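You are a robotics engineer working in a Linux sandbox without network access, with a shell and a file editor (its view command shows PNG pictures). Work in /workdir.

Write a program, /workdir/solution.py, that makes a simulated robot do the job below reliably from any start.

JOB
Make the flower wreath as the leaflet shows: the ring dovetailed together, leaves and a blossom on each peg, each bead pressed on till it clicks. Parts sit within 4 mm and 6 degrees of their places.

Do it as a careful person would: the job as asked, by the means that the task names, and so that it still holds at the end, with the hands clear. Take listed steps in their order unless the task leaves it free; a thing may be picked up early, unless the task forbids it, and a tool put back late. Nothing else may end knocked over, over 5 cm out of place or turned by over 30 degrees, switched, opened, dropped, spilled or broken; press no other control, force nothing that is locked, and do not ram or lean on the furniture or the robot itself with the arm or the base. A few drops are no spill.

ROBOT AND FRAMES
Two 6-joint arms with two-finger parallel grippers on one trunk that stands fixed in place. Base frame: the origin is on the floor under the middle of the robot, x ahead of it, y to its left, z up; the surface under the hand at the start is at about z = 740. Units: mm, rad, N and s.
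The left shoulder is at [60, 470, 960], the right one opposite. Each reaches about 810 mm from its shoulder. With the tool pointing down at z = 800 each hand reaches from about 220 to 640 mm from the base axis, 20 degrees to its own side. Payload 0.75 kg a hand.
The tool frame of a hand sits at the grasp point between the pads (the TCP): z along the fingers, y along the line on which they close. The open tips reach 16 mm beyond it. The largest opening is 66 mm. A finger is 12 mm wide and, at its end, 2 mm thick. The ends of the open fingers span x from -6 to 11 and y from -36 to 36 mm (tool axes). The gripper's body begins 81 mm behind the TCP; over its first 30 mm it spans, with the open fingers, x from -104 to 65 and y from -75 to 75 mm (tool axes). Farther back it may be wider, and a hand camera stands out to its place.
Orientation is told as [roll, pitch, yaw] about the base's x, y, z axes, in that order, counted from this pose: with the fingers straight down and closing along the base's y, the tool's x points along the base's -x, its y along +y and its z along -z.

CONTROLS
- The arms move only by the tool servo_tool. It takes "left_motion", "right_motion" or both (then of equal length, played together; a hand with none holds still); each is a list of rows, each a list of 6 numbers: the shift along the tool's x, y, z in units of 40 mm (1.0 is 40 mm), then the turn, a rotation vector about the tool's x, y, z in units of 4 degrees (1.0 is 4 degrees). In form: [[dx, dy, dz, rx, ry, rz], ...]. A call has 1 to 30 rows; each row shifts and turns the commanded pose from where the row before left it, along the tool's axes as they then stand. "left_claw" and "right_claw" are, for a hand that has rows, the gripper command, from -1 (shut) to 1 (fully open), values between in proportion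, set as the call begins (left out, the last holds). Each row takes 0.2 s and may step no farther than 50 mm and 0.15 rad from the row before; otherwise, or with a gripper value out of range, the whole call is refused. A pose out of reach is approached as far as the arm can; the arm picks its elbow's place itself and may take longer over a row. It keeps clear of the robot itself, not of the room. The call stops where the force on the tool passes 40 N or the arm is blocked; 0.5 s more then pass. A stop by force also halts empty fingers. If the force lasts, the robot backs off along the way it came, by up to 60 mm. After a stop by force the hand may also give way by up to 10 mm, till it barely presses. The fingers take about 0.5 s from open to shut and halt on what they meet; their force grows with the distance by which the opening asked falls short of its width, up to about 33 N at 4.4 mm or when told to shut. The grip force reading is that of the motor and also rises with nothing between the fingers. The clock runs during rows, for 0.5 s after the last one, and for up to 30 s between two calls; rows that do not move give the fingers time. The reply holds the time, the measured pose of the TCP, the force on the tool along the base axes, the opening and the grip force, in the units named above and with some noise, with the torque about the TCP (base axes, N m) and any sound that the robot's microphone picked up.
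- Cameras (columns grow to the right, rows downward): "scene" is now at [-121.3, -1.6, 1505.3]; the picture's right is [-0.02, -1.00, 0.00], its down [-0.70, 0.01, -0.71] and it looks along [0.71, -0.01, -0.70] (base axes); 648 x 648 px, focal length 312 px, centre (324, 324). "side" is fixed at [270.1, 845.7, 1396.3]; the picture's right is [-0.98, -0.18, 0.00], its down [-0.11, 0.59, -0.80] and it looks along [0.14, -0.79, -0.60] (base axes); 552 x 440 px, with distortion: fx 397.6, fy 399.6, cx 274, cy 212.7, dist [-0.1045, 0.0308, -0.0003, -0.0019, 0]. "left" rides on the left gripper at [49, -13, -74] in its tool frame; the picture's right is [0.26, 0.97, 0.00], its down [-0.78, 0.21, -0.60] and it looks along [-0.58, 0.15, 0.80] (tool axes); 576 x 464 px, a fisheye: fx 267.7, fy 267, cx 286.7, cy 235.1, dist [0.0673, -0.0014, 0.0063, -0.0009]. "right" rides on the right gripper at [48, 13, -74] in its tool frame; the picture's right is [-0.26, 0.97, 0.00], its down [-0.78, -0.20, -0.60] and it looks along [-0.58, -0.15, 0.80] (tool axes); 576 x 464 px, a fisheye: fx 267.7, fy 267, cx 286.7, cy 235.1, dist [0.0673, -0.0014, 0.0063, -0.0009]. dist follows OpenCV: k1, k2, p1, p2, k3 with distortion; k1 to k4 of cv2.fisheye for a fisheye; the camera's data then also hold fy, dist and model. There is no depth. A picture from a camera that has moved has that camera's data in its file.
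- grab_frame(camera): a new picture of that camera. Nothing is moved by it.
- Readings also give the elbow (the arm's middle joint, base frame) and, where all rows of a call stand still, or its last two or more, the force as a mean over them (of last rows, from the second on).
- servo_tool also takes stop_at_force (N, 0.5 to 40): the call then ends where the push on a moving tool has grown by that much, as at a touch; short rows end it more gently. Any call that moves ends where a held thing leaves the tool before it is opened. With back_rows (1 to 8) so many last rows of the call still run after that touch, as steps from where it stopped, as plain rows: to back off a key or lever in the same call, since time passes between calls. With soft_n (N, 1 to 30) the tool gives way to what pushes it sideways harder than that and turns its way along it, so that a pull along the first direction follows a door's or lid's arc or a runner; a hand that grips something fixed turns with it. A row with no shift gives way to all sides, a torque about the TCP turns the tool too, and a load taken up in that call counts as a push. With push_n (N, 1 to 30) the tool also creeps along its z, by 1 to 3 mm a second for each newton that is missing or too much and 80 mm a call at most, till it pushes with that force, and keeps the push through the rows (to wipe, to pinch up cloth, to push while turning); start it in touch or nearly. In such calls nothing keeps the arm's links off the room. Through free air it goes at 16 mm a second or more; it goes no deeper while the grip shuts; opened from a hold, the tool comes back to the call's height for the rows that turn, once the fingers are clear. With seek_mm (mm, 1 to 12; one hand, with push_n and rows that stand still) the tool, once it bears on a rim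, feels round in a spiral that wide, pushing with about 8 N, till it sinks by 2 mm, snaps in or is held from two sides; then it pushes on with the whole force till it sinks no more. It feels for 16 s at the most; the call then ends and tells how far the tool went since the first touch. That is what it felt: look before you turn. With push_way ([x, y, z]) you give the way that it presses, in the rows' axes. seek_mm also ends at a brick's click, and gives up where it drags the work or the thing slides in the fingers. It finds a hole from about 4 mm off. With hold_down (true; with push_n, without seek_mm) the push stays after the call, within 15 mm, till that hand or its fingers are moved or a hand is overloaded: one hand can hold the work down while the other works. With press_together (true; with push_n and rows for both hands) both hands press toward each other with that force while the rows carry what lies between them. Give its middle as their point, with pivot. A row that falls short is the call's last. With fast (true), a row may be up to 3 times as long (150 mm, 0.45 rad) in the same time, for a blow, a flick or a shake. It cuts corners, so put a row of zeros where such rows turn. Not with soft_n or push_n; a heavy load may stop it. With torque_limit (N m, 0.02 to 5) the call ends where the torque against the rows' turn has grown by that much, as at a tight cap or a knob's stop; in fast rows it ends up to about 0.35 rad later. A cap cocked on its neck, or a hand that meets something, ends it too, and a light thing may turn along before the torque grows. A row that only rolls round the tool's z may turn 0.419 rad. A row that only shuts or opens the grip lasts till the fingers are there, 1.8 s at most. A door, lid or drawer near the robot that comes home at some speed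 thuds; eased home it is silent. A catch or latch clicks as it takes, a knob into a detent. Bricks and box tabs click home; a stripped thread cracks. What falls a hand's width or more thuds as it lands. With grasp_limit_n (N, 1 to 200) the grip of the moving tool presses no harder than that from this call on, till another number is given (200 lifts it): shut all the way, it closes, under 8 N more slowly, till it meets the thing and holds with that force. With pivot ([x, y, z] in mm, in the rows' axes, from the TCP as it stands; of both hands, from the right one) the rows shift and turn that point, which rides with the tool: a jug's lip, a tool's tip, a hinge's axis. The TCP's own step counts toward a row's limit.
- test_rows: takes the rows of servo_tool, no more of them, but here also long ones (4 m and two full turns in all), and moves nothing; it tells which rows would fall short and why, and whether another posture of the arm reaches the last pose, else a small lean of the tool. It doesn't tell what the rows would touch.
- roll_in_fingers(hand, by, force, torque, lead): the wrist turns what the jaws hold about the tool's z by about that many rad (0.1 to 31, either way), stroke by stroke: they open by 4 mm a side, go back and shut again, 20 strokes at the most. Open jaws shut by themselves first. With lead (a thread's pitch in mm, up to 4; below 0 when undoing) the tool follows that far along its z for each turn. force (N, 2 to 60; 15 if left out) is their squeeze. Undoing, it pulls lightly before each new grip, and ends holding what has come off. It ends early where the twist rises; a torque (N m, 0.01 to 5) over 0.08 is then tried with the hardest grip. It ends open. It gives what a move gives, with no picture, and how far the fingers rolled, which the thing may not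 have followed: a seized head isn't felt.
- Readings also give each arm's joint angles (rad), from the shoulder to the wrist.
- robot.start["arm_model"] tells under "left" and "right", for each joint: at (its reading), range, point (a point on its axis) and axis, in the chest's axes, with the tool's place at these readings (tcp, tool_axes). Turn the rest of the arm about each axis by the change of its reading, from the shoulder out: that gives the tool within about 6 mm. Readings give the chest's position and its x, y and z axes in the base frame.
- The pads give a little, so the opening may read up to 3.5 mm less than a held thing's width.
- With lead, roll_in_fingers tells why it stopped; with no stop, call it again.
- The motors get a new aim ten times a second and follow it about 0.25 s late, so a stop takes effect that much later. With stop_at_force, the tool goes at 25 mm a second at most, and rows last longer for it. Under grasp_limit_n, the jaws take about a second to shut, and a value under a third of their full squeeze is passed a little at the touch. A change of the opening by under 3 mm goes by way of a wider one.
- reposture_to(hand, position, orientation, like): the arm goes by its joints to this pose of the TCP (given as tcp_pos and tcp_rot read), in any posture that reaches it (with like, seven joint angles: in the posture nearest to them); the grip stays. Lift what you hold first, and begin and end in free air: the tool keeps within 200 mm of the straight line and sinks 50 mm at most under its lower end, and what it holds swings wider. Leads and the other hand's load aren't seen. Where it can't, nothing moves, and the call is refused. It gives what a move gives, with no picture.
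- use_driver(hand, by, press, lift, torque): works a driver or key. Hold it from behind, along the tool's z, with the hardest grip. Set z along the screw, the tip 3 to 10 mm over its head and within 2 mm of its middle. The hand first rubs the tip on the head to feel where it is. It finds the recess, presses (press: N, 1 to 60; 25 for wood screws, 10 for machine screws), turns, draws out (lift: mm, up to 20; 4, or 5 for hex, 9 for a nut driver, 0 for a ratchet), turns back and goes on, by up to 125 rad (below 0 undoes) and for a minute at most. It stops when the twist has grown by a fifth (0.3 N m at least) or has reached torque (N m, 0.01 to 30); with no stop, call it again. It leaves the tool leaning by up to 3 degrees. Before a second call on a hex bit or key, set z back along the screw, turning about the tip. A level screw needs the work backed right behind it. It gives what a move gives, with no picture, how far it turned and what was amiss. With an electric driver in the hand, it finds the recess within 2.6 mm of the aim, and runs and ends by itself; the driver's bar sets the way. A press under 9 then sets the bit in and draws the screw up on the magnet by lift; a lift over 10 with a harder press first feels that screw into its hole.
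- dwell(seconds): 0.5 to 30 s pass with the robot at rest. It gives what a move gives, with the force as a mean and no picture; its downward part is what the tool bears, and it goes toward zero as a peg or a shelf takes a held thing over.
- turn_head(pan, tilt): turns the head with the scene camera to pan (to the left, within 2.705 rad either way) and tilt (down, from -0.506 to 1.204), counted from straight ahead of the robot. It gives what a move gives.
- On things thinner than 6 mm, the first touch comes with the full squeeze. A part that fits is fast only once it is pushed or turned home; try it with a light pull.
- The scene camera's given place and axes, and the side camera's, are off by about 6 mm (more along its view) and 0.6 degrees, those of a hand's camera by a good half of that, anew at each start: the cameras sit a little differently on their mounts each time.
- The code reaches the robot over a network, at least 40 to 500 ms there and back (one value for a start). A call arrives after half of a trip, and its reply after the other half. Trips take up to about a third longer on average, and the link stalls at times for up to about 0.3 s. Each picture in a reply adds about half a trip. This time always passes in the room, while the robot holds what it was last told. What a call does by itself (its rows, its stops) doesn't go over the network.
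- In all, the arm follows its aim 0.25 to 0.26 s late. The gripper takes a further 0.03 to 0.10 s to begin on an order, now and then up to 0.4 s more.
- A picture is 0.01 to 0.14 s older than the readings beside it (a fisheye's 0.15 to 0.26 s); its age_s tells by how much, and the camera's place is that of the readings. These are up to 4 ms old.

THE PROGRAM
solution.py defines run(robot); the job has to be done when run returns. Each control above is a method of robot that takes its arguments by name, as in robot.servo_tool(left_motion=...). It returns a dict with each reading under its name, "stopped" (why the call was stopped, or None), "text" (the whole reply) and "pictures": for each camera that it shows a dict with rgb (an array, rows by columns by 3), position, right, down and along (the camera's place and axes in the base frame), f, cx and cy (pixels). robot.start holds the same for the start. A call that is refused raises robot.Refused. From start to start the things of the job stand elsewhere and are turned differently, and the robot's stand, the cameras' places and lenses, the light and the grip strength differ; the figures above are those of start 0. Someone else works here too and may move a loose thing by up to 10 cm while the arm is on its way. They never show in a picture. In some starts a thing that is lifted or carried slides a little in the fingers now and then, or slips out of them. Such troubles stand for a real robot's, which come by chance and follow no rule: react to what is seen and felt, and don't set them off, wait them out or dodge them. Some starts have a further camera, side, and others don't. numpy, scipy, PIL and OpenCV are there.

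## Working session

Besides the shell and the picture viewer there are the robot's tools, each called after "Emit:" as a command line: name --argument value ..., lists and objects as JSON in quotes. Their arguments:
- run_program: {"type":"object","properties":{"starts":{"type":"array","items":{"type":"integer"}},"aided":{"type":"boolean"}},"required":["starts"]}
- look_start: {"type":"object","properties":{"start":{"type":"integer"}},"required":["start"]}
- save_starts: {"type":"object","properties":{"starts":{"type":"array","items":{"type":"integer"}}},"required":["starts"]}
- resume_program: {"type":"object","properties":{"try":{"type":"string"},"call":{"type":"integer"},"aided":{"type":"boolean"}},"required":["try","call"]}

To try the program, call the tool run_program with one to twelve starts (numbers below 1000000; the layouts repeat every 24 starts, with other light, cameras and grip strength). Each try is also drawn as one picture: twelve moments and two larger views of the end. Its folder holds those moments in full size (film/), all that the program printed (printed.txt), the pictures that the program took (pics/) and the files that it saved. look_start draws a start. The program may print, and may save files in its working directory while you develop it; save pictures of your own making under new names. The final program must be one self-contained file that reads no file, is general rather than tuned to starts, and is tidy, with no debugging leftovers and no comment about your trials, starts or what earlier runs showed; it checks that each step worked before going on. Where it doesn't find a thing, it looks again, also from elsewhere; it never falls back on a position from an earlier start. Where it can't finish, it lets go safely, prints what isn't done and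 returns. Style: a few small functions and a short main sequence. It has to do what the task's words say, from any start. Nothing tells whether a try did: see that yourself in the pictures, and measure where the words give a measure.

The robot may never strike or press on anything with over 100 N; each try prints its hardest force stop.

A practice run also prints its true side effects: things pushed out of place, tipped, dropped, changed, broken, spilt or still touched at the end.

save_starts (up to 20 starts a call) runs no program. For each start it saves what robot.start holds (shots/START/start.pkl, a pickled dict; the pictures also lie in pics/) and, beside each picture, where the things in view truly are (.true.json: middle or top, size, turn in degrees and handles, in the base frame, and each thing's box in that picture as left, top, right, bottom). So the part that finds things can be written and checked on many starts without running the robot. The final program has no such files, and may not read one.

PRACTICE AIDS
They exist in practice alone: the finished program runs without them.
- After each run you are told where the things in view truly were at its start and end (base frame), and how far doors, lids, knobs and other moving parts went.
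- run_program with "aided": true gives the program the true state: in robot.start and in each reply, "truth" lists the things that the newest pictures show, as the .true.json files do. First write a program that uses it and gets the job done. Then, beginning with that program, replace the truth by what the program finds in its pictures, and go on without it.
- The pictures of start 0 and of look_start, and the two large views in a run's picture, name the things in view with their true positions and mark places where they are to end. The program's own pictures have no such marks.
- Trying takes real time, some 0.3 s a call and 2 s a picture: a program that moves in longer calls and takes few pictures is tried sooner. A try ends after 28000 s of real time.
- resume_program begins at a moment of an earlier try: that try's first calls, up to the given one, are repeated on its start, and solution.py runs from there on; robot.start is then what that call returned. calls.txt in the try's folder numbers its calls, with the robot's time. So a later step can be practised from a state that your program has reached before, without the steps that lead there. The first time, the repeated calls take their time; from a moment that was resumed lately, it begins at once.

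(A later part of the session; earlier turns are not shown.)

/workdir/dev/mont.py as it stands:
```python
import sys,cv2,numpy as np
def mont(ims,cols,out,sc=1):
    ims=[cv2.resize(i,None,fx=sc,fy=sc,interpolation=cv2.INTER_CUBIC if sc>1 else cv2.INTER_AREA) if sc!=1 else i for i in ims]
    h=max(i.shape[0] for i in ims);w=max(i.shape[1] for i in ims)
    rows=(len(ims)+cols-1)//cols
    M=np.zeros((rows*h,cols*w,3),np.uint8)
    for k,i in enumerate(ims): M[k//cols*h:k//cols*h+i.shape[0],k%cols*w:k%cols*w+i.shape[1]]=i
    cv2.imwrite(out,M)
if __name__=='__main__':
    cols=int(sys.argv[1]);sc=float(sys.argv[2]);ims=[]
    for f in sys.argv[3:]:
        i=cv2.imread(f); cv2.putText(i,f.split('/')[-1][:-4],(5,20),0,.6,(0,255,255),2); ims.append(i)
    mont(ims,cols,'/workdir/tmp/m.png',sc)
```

```bash
cd /workdir && grep -n grab runs/031_start121/calls.txt | cut -c1-80 | awk '{printf "%s | ", $0} NR%3==0{print ""}' | head -70; ls runs/031_start121/pics/*.png | xargs -n1 basename | tr '\n' ' '
```

```text
6:6 8.2 s grab_frame | 8:8 14.2 s grab_frame | 10:10 21.4 s grab_frame | 
12:12 27.1 s grab_frame | 15:15 39.0 s grab_frame | 18:18 53.2 s grab_frame | 
22:22 68.7 s grab_frame | 28:28 83.8 s grab_frame | 30:30 89.6 s grab_frame | 
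32:32 94.3 s grab_frame | 35:35 105.1 s grab_frame | 37:37 108.0 s grab_frame | 
39:39 112.8 s grab_frame | 42:42 128.7 s grab_frame | 44:44 130.6 s grab_frame | 
53:53 148.1 s grab_frame | 62:62 159.0 s grab_frame | 65:65 168.3 s grab_frame | 
67:67 170.2 s grab_frame | 75:75 183.4 s grab_frame | 84:84 193.6 s grab_frame | 
86:86 196.6 s grab_frame | 88:88 198.5 s grab_frame | 96:96 208.2 s grab_frame | 
104:104 217.1 s grab_frame | 106:106 223.2 s grab_frame | 108:108 225.2 s grab_frame | 
117:117 241.5 s grab_frame | 119:119 243.4 s grab_frame | 130:130 253.9 s grab_frame | 
132:132 255.5 s grab_frame | 138:138 262.9 s grab_frame | 141:141 273.4 s grab_frame | 
143:143 275.1 s grab_frame | 152:152 290.4 s grab_frame | 154:154 292.2 s grab_frame | 
166:166 303.9 s grab_frame | 169:169 306.6 s grab_frame | 177:177 314.3 s grab_frame | 
180:180 317.2 s grab_frame | 185:185 321.8 s grab_frame | 187:187 323.3 s grab_frame | 
193:193 328.9 s grab_frame | 195:195 330.4 s grab_frame | 205:205 339.9 s grab_frame | 
207:207 341.4 s grab_frame | 216:216 350.3 s grab_frame | 218:218 351.8 s grab_frame | 
224:224 357.4 s grab_frame | 226:226 358.9 s grab_frame | 230:230 362.7 s grab_frame | 
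232:232 364.2 s grab_frame | 238:238 370.3 s grab_frame | 240:240 371.8 s grab_frame | 
244:244 375.7 s grab_frame | 246:246 377.2 s grab_frame | 251:251 388.3 s grab_frame | 
262:262 400.8 s grab_frame | 264:264 406.0 s grab_frame | 266:266 413.1 s grab_frame | 
268:268 415.0 s grab_frame | 277:277 429.8 s grab_frame | 279:279 431.7 s grab_frame | 
283:283 435.4 s grab_frame | 285:285 436.9 s grab_frame | 290:290 441.7 s grab_frame | 
292:292 443.1 s grab_frame | 299:299 449.9 s grab_frame | 301:301 451.4 s grab_frame | 
306:306 456.3 s grab_frame | 308:308 457.8 s grab_frame | 312:312 461.6 s grab_frame | 
314:314 463.1 s grab_frame | 319:319 468.1 s grab_frame | 321:321 469.6 s grab_frame | 
330:330 478.3 s grab_frame | 332:332 479.9 s grab_frame | 339:339 486.5 s grab_frame | 
347:347 496.1 s grab_frame | 353:353 513.0 s grab_frame | 355:355 515.0 s grab_frame | 
363:363 524.5 s grab_frame | 365:365 526.9 s grab_frame | 369:369 530.8 s grab_frame | 
375:375 537.7 s grab_frame | 381:381 556.0 s grab_frame | 383:383 557.9 s grab_frame | 
392:392 571.1 s grab_frame | 400:400 580.8 s grab_frame | 407:407 598.8 s grab_frame | 
409:409 600.9 s grab_frame | 417:417 611.5 s grab_frame | 419:419 613.8 s grab_frame | 
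423:423 617.9 s grab_frame | 425:425 619.5 s grab_frame | 429:429 624.1 s grab_frame | 
431:431 625.7 s grab_frame | 436:436 630.5 s grab_frame | 438:438 632.1 s grab_frame | 
446:446 640.0 s grab_frame | 448:448 641.6 s grab_frame | 451:451 644.4 s grab_frame | 
453:453 645.9 s grab_frame | 461:461 653.8 s grab_frame | 463:463 655.3 s grab_frame | 
471:471 663.0 s grab_frame | 473:473 664.8 s grab_frame | 478:478 669.3 s grab_frame | 
484:484 675.8 s grab_frame | 491:491 693.6 s grab_frame | 496:496 699.6 s grab_frame | 
498:498 705.2 s grab_frame | 500:500 707.2 s grab_frame | 510:510 732.1 s grab_frame | 
512:512 734.2 s grab_frame | 524:524 746.2 s grab_frame | 527:527 749.0 s grab_frame | 
537:537 758.6 s grab_frame | 543:543 765.6 s grab_frame | 545:545 769.8 s grab_frame | 
548:548 781.6 s grab_frame | 550:550 783.4 s grab_frame | 558:558 795.5 s grab_frame | 
560:560 797.8 s grab_frame | 566:566 803.6 s grab_frame | 568:568 805.2 s grab_frame | 
572:572 809.1 s grab_frame | 574:574 810.7 s grab_frame | 578:578 814.5 s grab_frame | 
580:580 816.1 s grab_frame | 586:586 821.9 s grab_frame | 588:588 823.5 s grab_frame | 
592:592 827.3 s grab_frame | 594:594 829.0 s grab_frame | 601:601 835.6 s grab_frame | 
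607:607 842.4 s grab_frame | 609:609 844.1 s grab_frame | 615:615 851.4 s grab_frame | 
617:617 857.5 s grab_frame | 619:619 859.1 s grab_frame | 628:628 876.2 s grab_frame | 
630:630 878.0 s grab_frame | 637:637 884.7 s grab_frame | 646:646 895.6 s grab_frame | 
651:651 911.0 s grab_frame | 653:653 912.9 s grab_frame | 661:661 923.9 s grab_frame | 
663:663 925.9 s grab_frame | 667:667 929.6 s grab_frame | 677:677 940.5 s grab_frame | 
680:680 948.8 s grab_frame | 682:682 950.8 s grab_frame | 690:690 961.1 s grab_frame | 
692:692 963.2 s grab_frame | 696:696 967.2 s grab_frame | 706:706 978.4 s grab_frame | 
708:708 982.7 s grab_frame | 710:710 984.5 s grab_frame | 719:719 998.4 s grab_frame | 
721:721 1000.5 s grab_frame | 725:725 1004.4 s grab_frame | 733:733 1013.1 s grab_frame | 
737:737 1030.5 s grab_frame | 739:739 1032.4 s grab_frame | 747:747 1043.2 s grab_frame | 
749:749 1045.2 s grab_frame | 752:752 1048.2 s grab_frame | 759:759 1055.8 s grab_frame | 
761:761 1062.2 s grab_frame | 763:763 1064.0 s grab_frame | 772:772 1083.6 s grab_frame | 
774:774 1085.8 s grab_frame | 780:780 1091.9 s grab_frame | 790:790 1102.6 s grab_frame | 
792:792 1108.2 s grab_frame | 794:794 1109.9 s grab_frame | 803:803 1125.9 s grab_frame | 
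805:805 1128.0 s grab_frame | 811:811 1134.0 s grab_frame | 813:813 1135.8 s grab_frame | 
815:815 1138.0 s grab_frame | 822:822 1146.0 s grab_frame | 824:824 1152.0 s grab_frame | 
826:826 1153.7 s grab_frame | 835:835 1171.6 s grab_frame | 837:837 1173.7 s grab_frame | 
840:840 1176.6 s grab_frame | 847:847 1184.7 s grab_frame | 850:850 1195.2 s grab_frame | 
852:852 1196.8 s grab_frame | 864:864 1210.7 s grab_frame | 866:866 1217.4 s grab_frame | 
868:868 1219.1 s grab_frame | 878:878 1231.6 s grab_frame | 883:883 1242.0 s grab_frame | 
885:885 1243.8 s grab_frame | 895:895 1262.8 s grab_frame | 897:897 1264.9 s grab_frame | 
901:901 1269.1 s grab_frame | 908:908 1277.0 s grab_frame | 910:910 1282.1 s grab_frame | 
912:912 1283.8 s grab_frame | 920:920 1295.8 s grab_frame | 922:922 1297.9 s grab_frame | 
931:931 1307.2 s grab_frame | 937:937 1314.2 s grab_frame | 943:943 1332.6 s grab_frame | 
945:945 1336.3 s grab_frame | 947:947 1338.7 s grab_frame | 957:957 1362.6 s grab_frame | 
000_left.png 000_right.png 000_scene.png 000_side.png 007_scene.png 010_right.png 013_right.png 016_right.png 020_right.png 025_right.png 031_right.png 039_left.png 042_left.png 044_left.png 048_left.png 051_left.png 053_left.png 057_left.png 059_left.png 070_left.png 080_left.png 084_left.png 086_left.png 095_left.png 1001_left.png 1003_left.png 1014_left.png 1016_left.png 1019_left.png 1026_left.png 1029_left.png 1031_left.png 1033_left.png 1044_left.png 1046_left.png 1049_left.png 1057_left.png 105_left.png 1061_left.png 1065_left.png 1070_left.png 1072_left.png 1074_left.png 107_left.png 1084_left.png 1086_left.png 1091_left.png 1098_left.png 1102_left.png 1104_left.png 110_left.png 1113_left.png 1124_left.png 1126_left.png 1128_left.png 1131_left.png 1138_left.png 1140_left.png 1147_left.png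 1154_left.png 1156_left.png 1159_left.png 1161_left.png 1170_left.png 1172_left.png 1175_left.png 1183_left.png 1185_left.png 1188_left.png 1191_left.png 119_left.png 127_left.png 130_left.png 132_left.png 142_left.png 144_left.png 156_left.png 158_left.png 164_left.png 168_left.png 170_left.png 180_left.png 182_left.png 194_left.png 198_left.png 206_left.png 209_left.png 215_left.png 217_left.png 223_left.png 225_left.png 236_left.png 238_left.png 247_left.png 249_left.png 256_left.png 258_left.png 262_left.png 264_left.png 270_left.png 272_left.png 276_left.png 279_left.png 284_left.png 296_left.png 298_left.png 300_left.png 302_left.png 312_left.png 314_left.png 318_left.png 320_left.png 326_left.png 328_left.png 335_left.png 337_left.png 342_left.png 344_left.png 348_left.png 350_left.png 356_left.png 358_left.png 367_left.png 369_left.png 376_left.png 385_left.png 391_right.png 393_right.png 402_right.png 404_right.png 408_right.png 414_right.png 421_left.png 423_left.png 432_left.png 441_left.png 448_right.png 450_right.png 459_right.png 461_right.png 465_right.png 467_right.png 471_right.png 473_right.png 478_right.png 480_right.png 488_right.png 490_right.png 494_right.png 496_right.png 504_right.png 506_right.png 514_right.png 516_right.png 521_right.png 527_right.png 535_left.png 540_left.png 542_left.png 544_left.png 555_left.png 557_left.png 569_left.png 572_left.png 582_left.png 589_left.png 591_left.png 594_left.png 596_left.png 604_left.png 606_left.png 613_left.png 615_left.png 619_left.png 621_left.png 625_left.png 627_left.png 633_left.png 635_left.png 639_left.png 641_left.png 648_left.png 655_left.png 657_left.png 663_left.png 665_left.png 667_left.png 676_left.png 678_left.png 685_left.png 695_left.png 700_right.png 702_right.png 710_right.png 712_right.png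 716_right.png 727_right.png 730_right.png 732_right.png 740_right.png 742_right.png 746_right.png 756_right.png 758_right.png 761_right.png 770_right.png 772_right.png 776_right.png 784_right.png 788_right.png 790_right.png 799_right.png 801_right.png 804_right.png 811_right.png 813_right.png 815_right.png 824_right.png 826_right.png 832_right.png 843_right.png 845_right.png 847_right.png 856_right.png 858_right.png 864_right.png 866_right.png 868_right.png 875_right.png 878_right.png 880_right.png 889_right.png 891_right.png 894_right.png 901_right.png 904_right.png 906_right.png 918_right.png 921_right.png 923_right.png 933_right.png 938_right.png 940_right.png 950_right.png 952_right.png 956_right.png 963_right.png 966_right.png 968_right.png 976_right.png 978_right.png 987_right.png 993_right.png 999_left.png 
```

```bash
cd /workdir && rm -f tmp/m.png; P=runs/031_start121/pics; python3 dev/mont.py 4 0.85 $P/441_left.png $P/459_right.png $P/465_right.png $P/478_right.png $P/494_right.png $P/514_right.png $P/521_right.png $P/527_right.png $P/535_left.png $P/540_left.png $P/542_left.png $P/555_left.png
```

```text
(no output)
```

View /workdir/tmp/m.png

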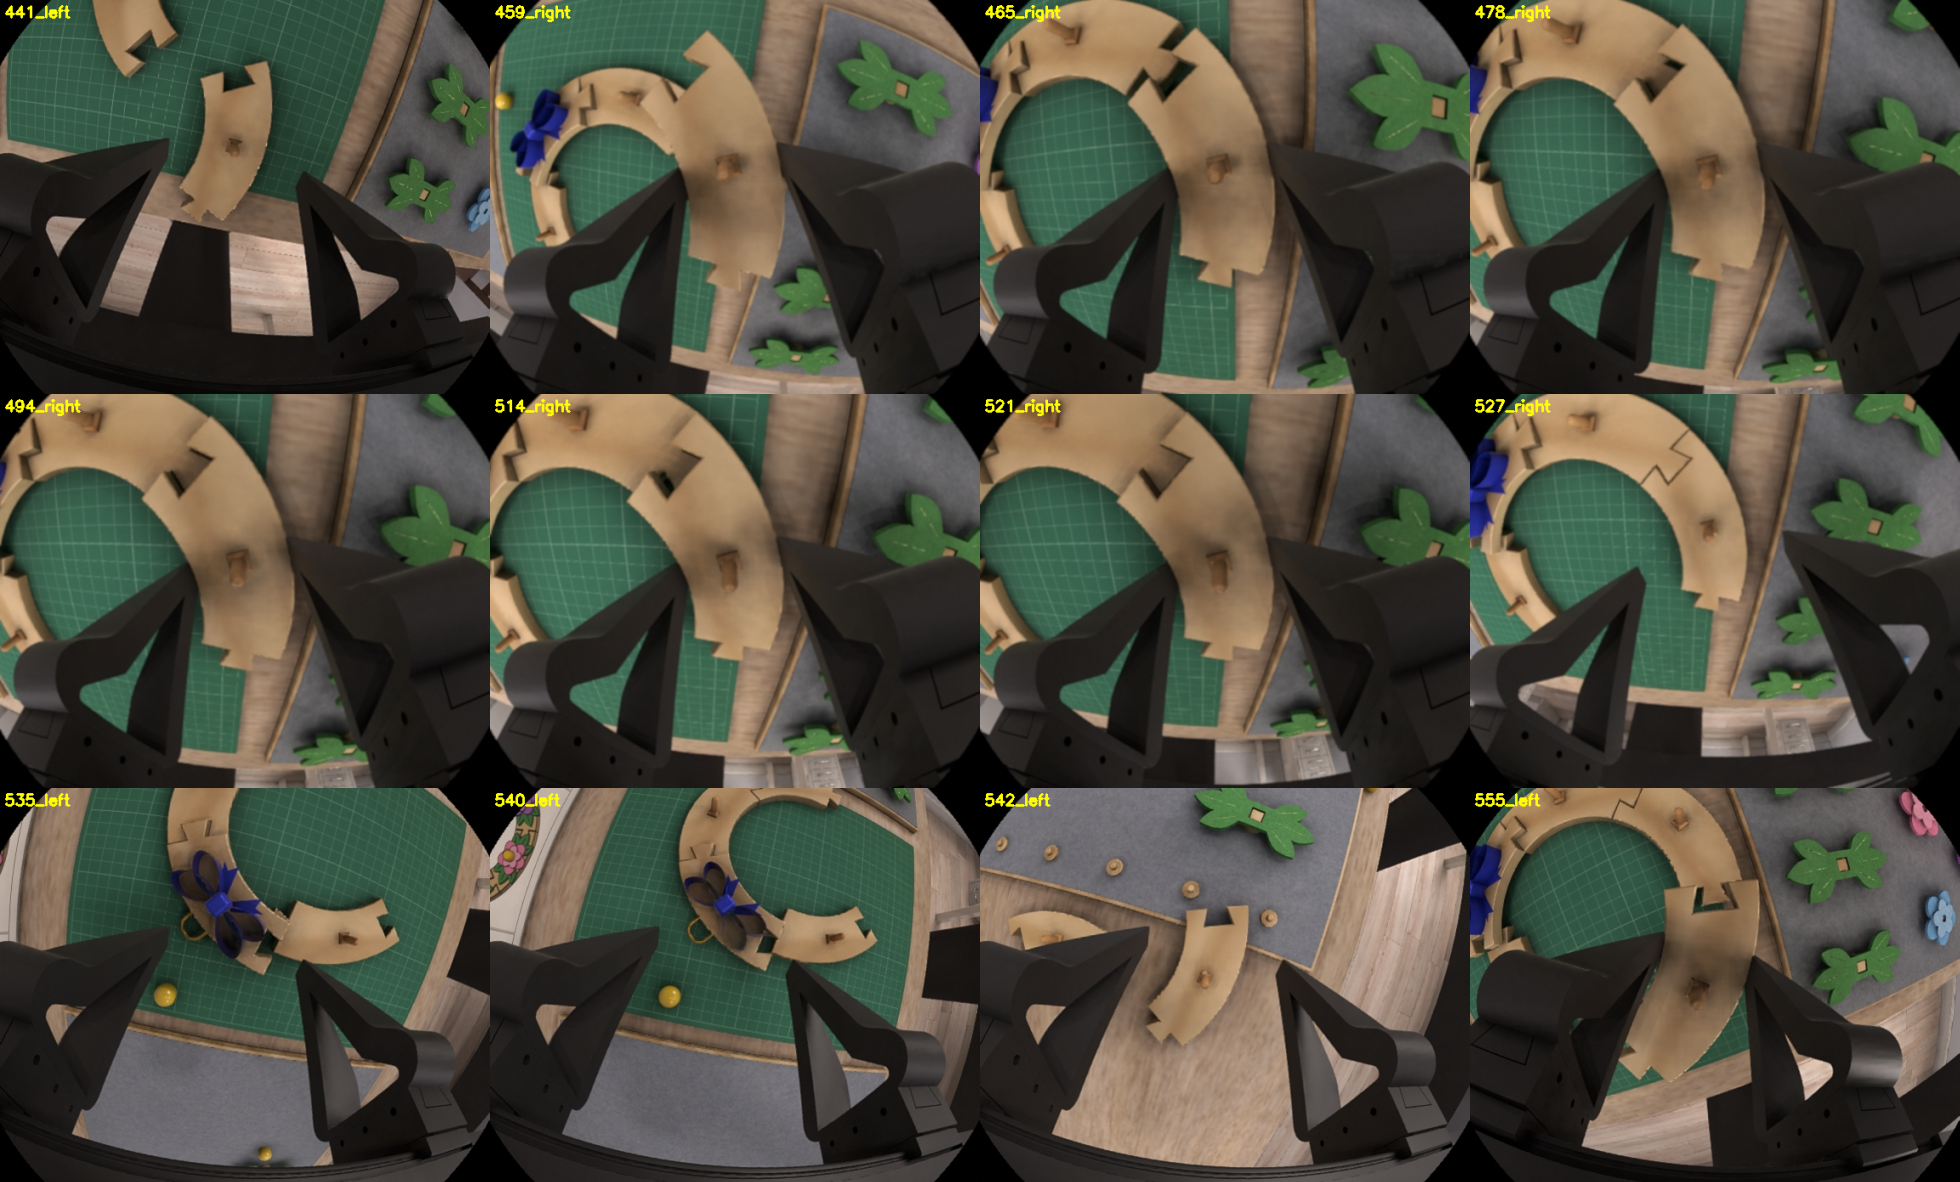

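```bash
cd /workdir && rm -f tmp/m.png; P=runs/031_start121/pics; python3 dev/mont.py 4 0.85 $P/164_left.png $P/182_left.png $P/194_left.png $P/215_left.png $P/247_left.png $P/276_left.png $P/298_left.png $P/314_left.png $P/318_left.png $P/335_left.png $P/348_left.png $P/356_left.png $P/367_left.png $P/369_left.png $P/376_left.png $P/385_left.png
```

```text
(no output)
```

View /workdir/tmp/m.png

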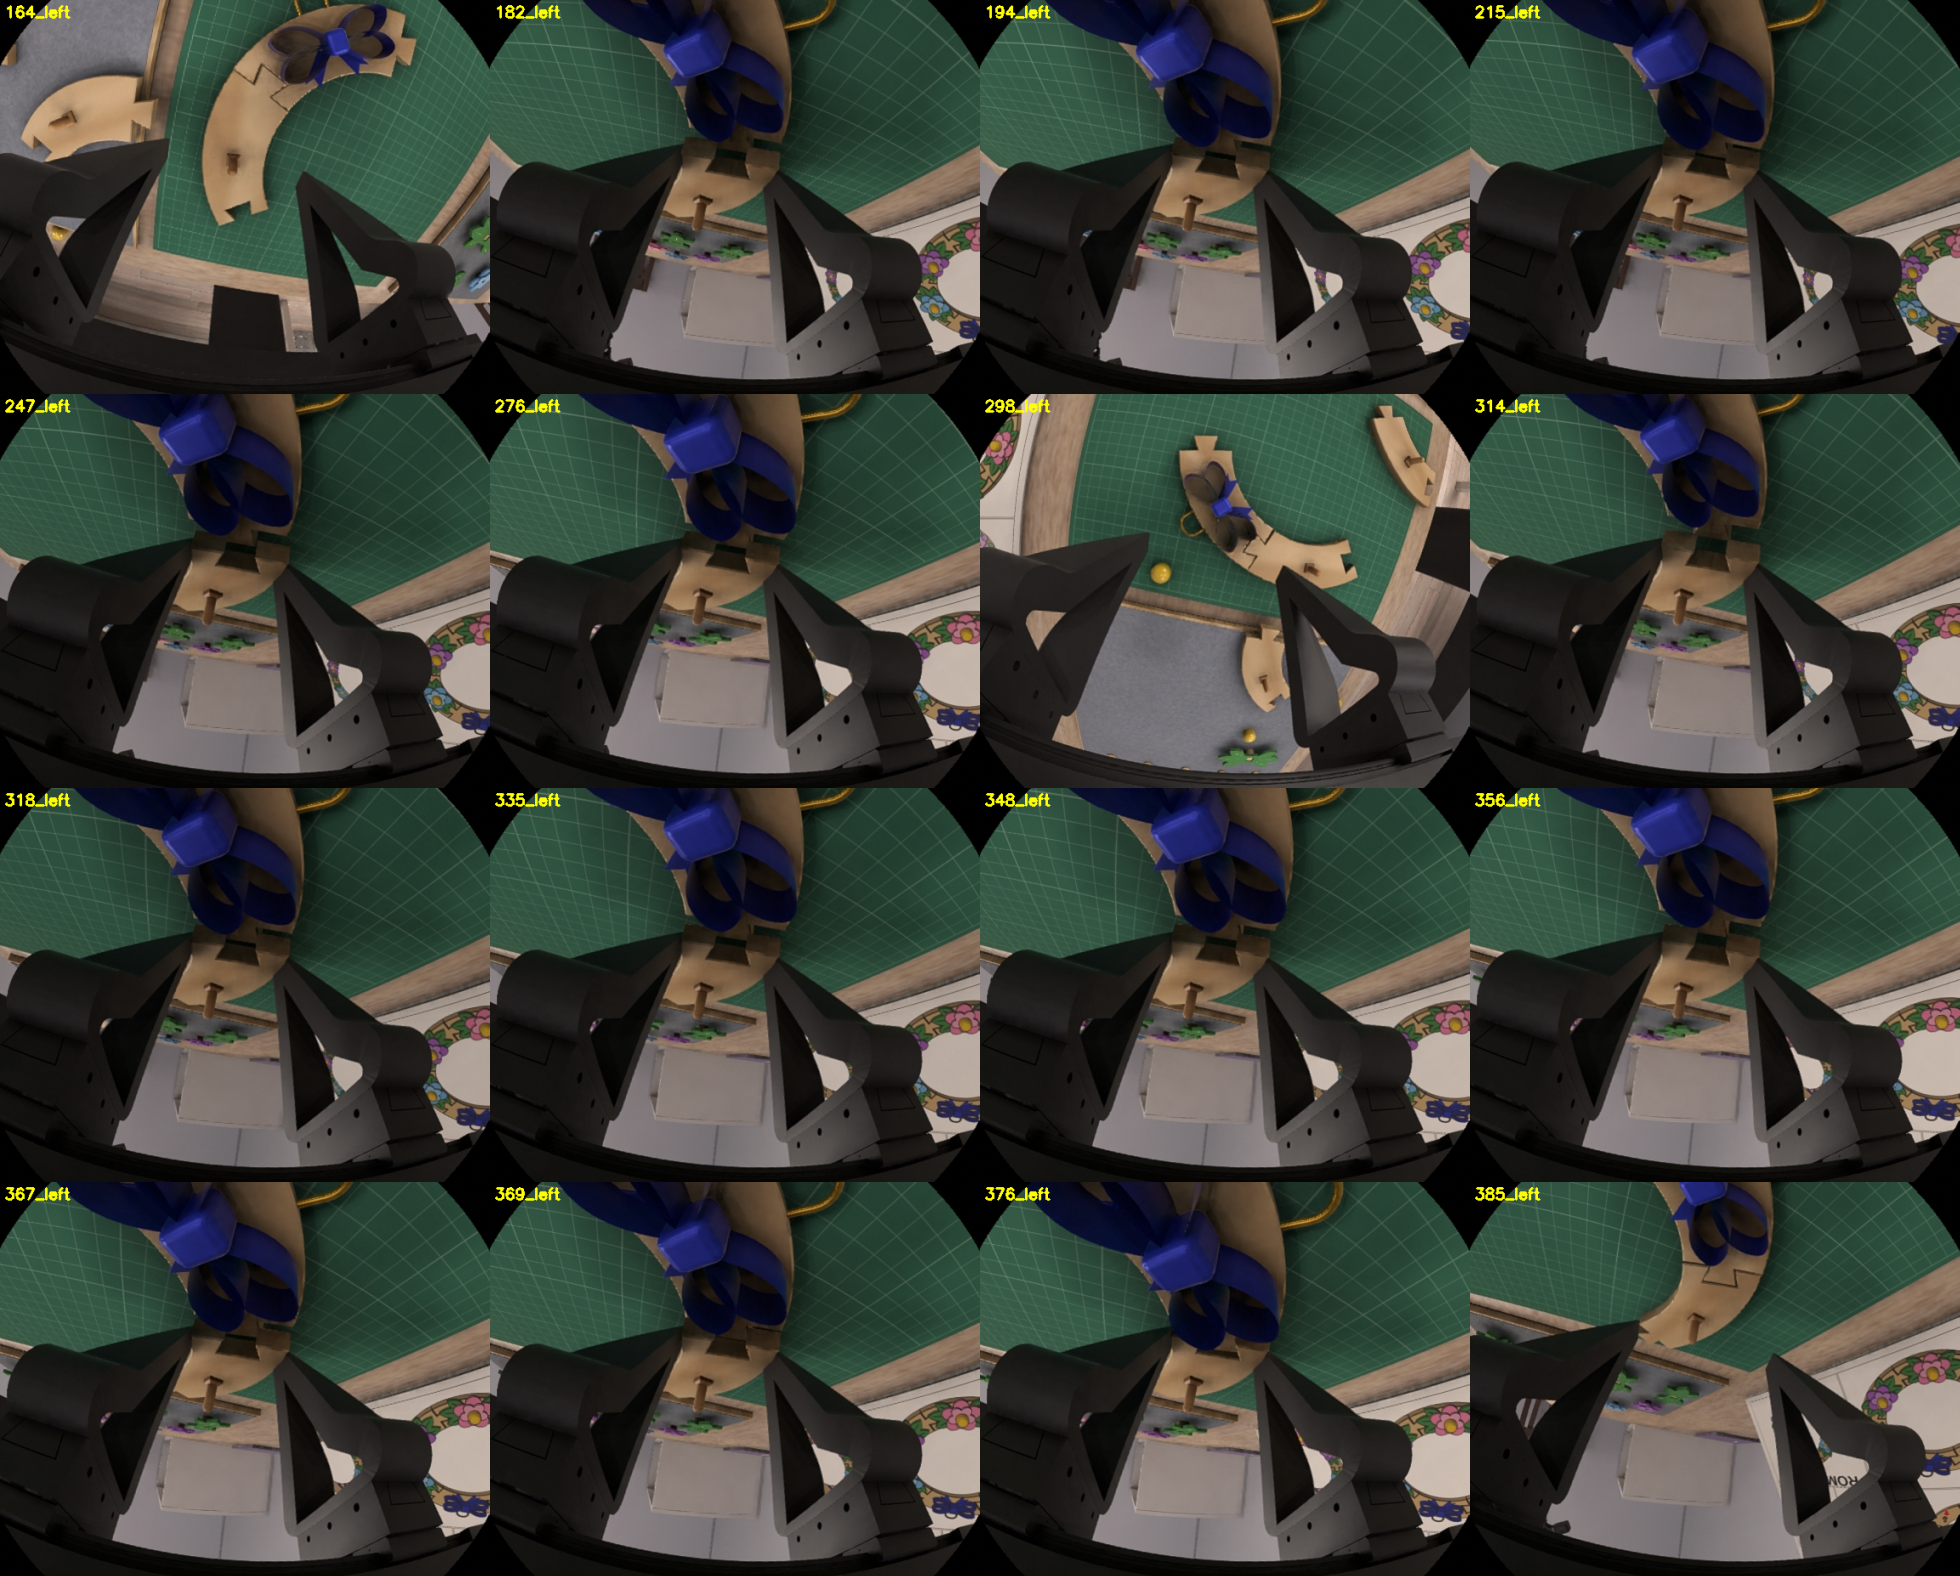

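```bash
cd /workdir && rm -f tmp/m.png; P=runs/031_start121/pics; python3 dev/mont.py 4 0.85 $P/582_left.png $P/589_left.png $P/591_left.png $P/594_left.png $P/604_left.png $P/613_left.png $P/641_left.png $P/648_left.png $P/655_left.png $P/663_left.png $P/1188_left.png $P/1191_left.png
```

```text
(no output)
```

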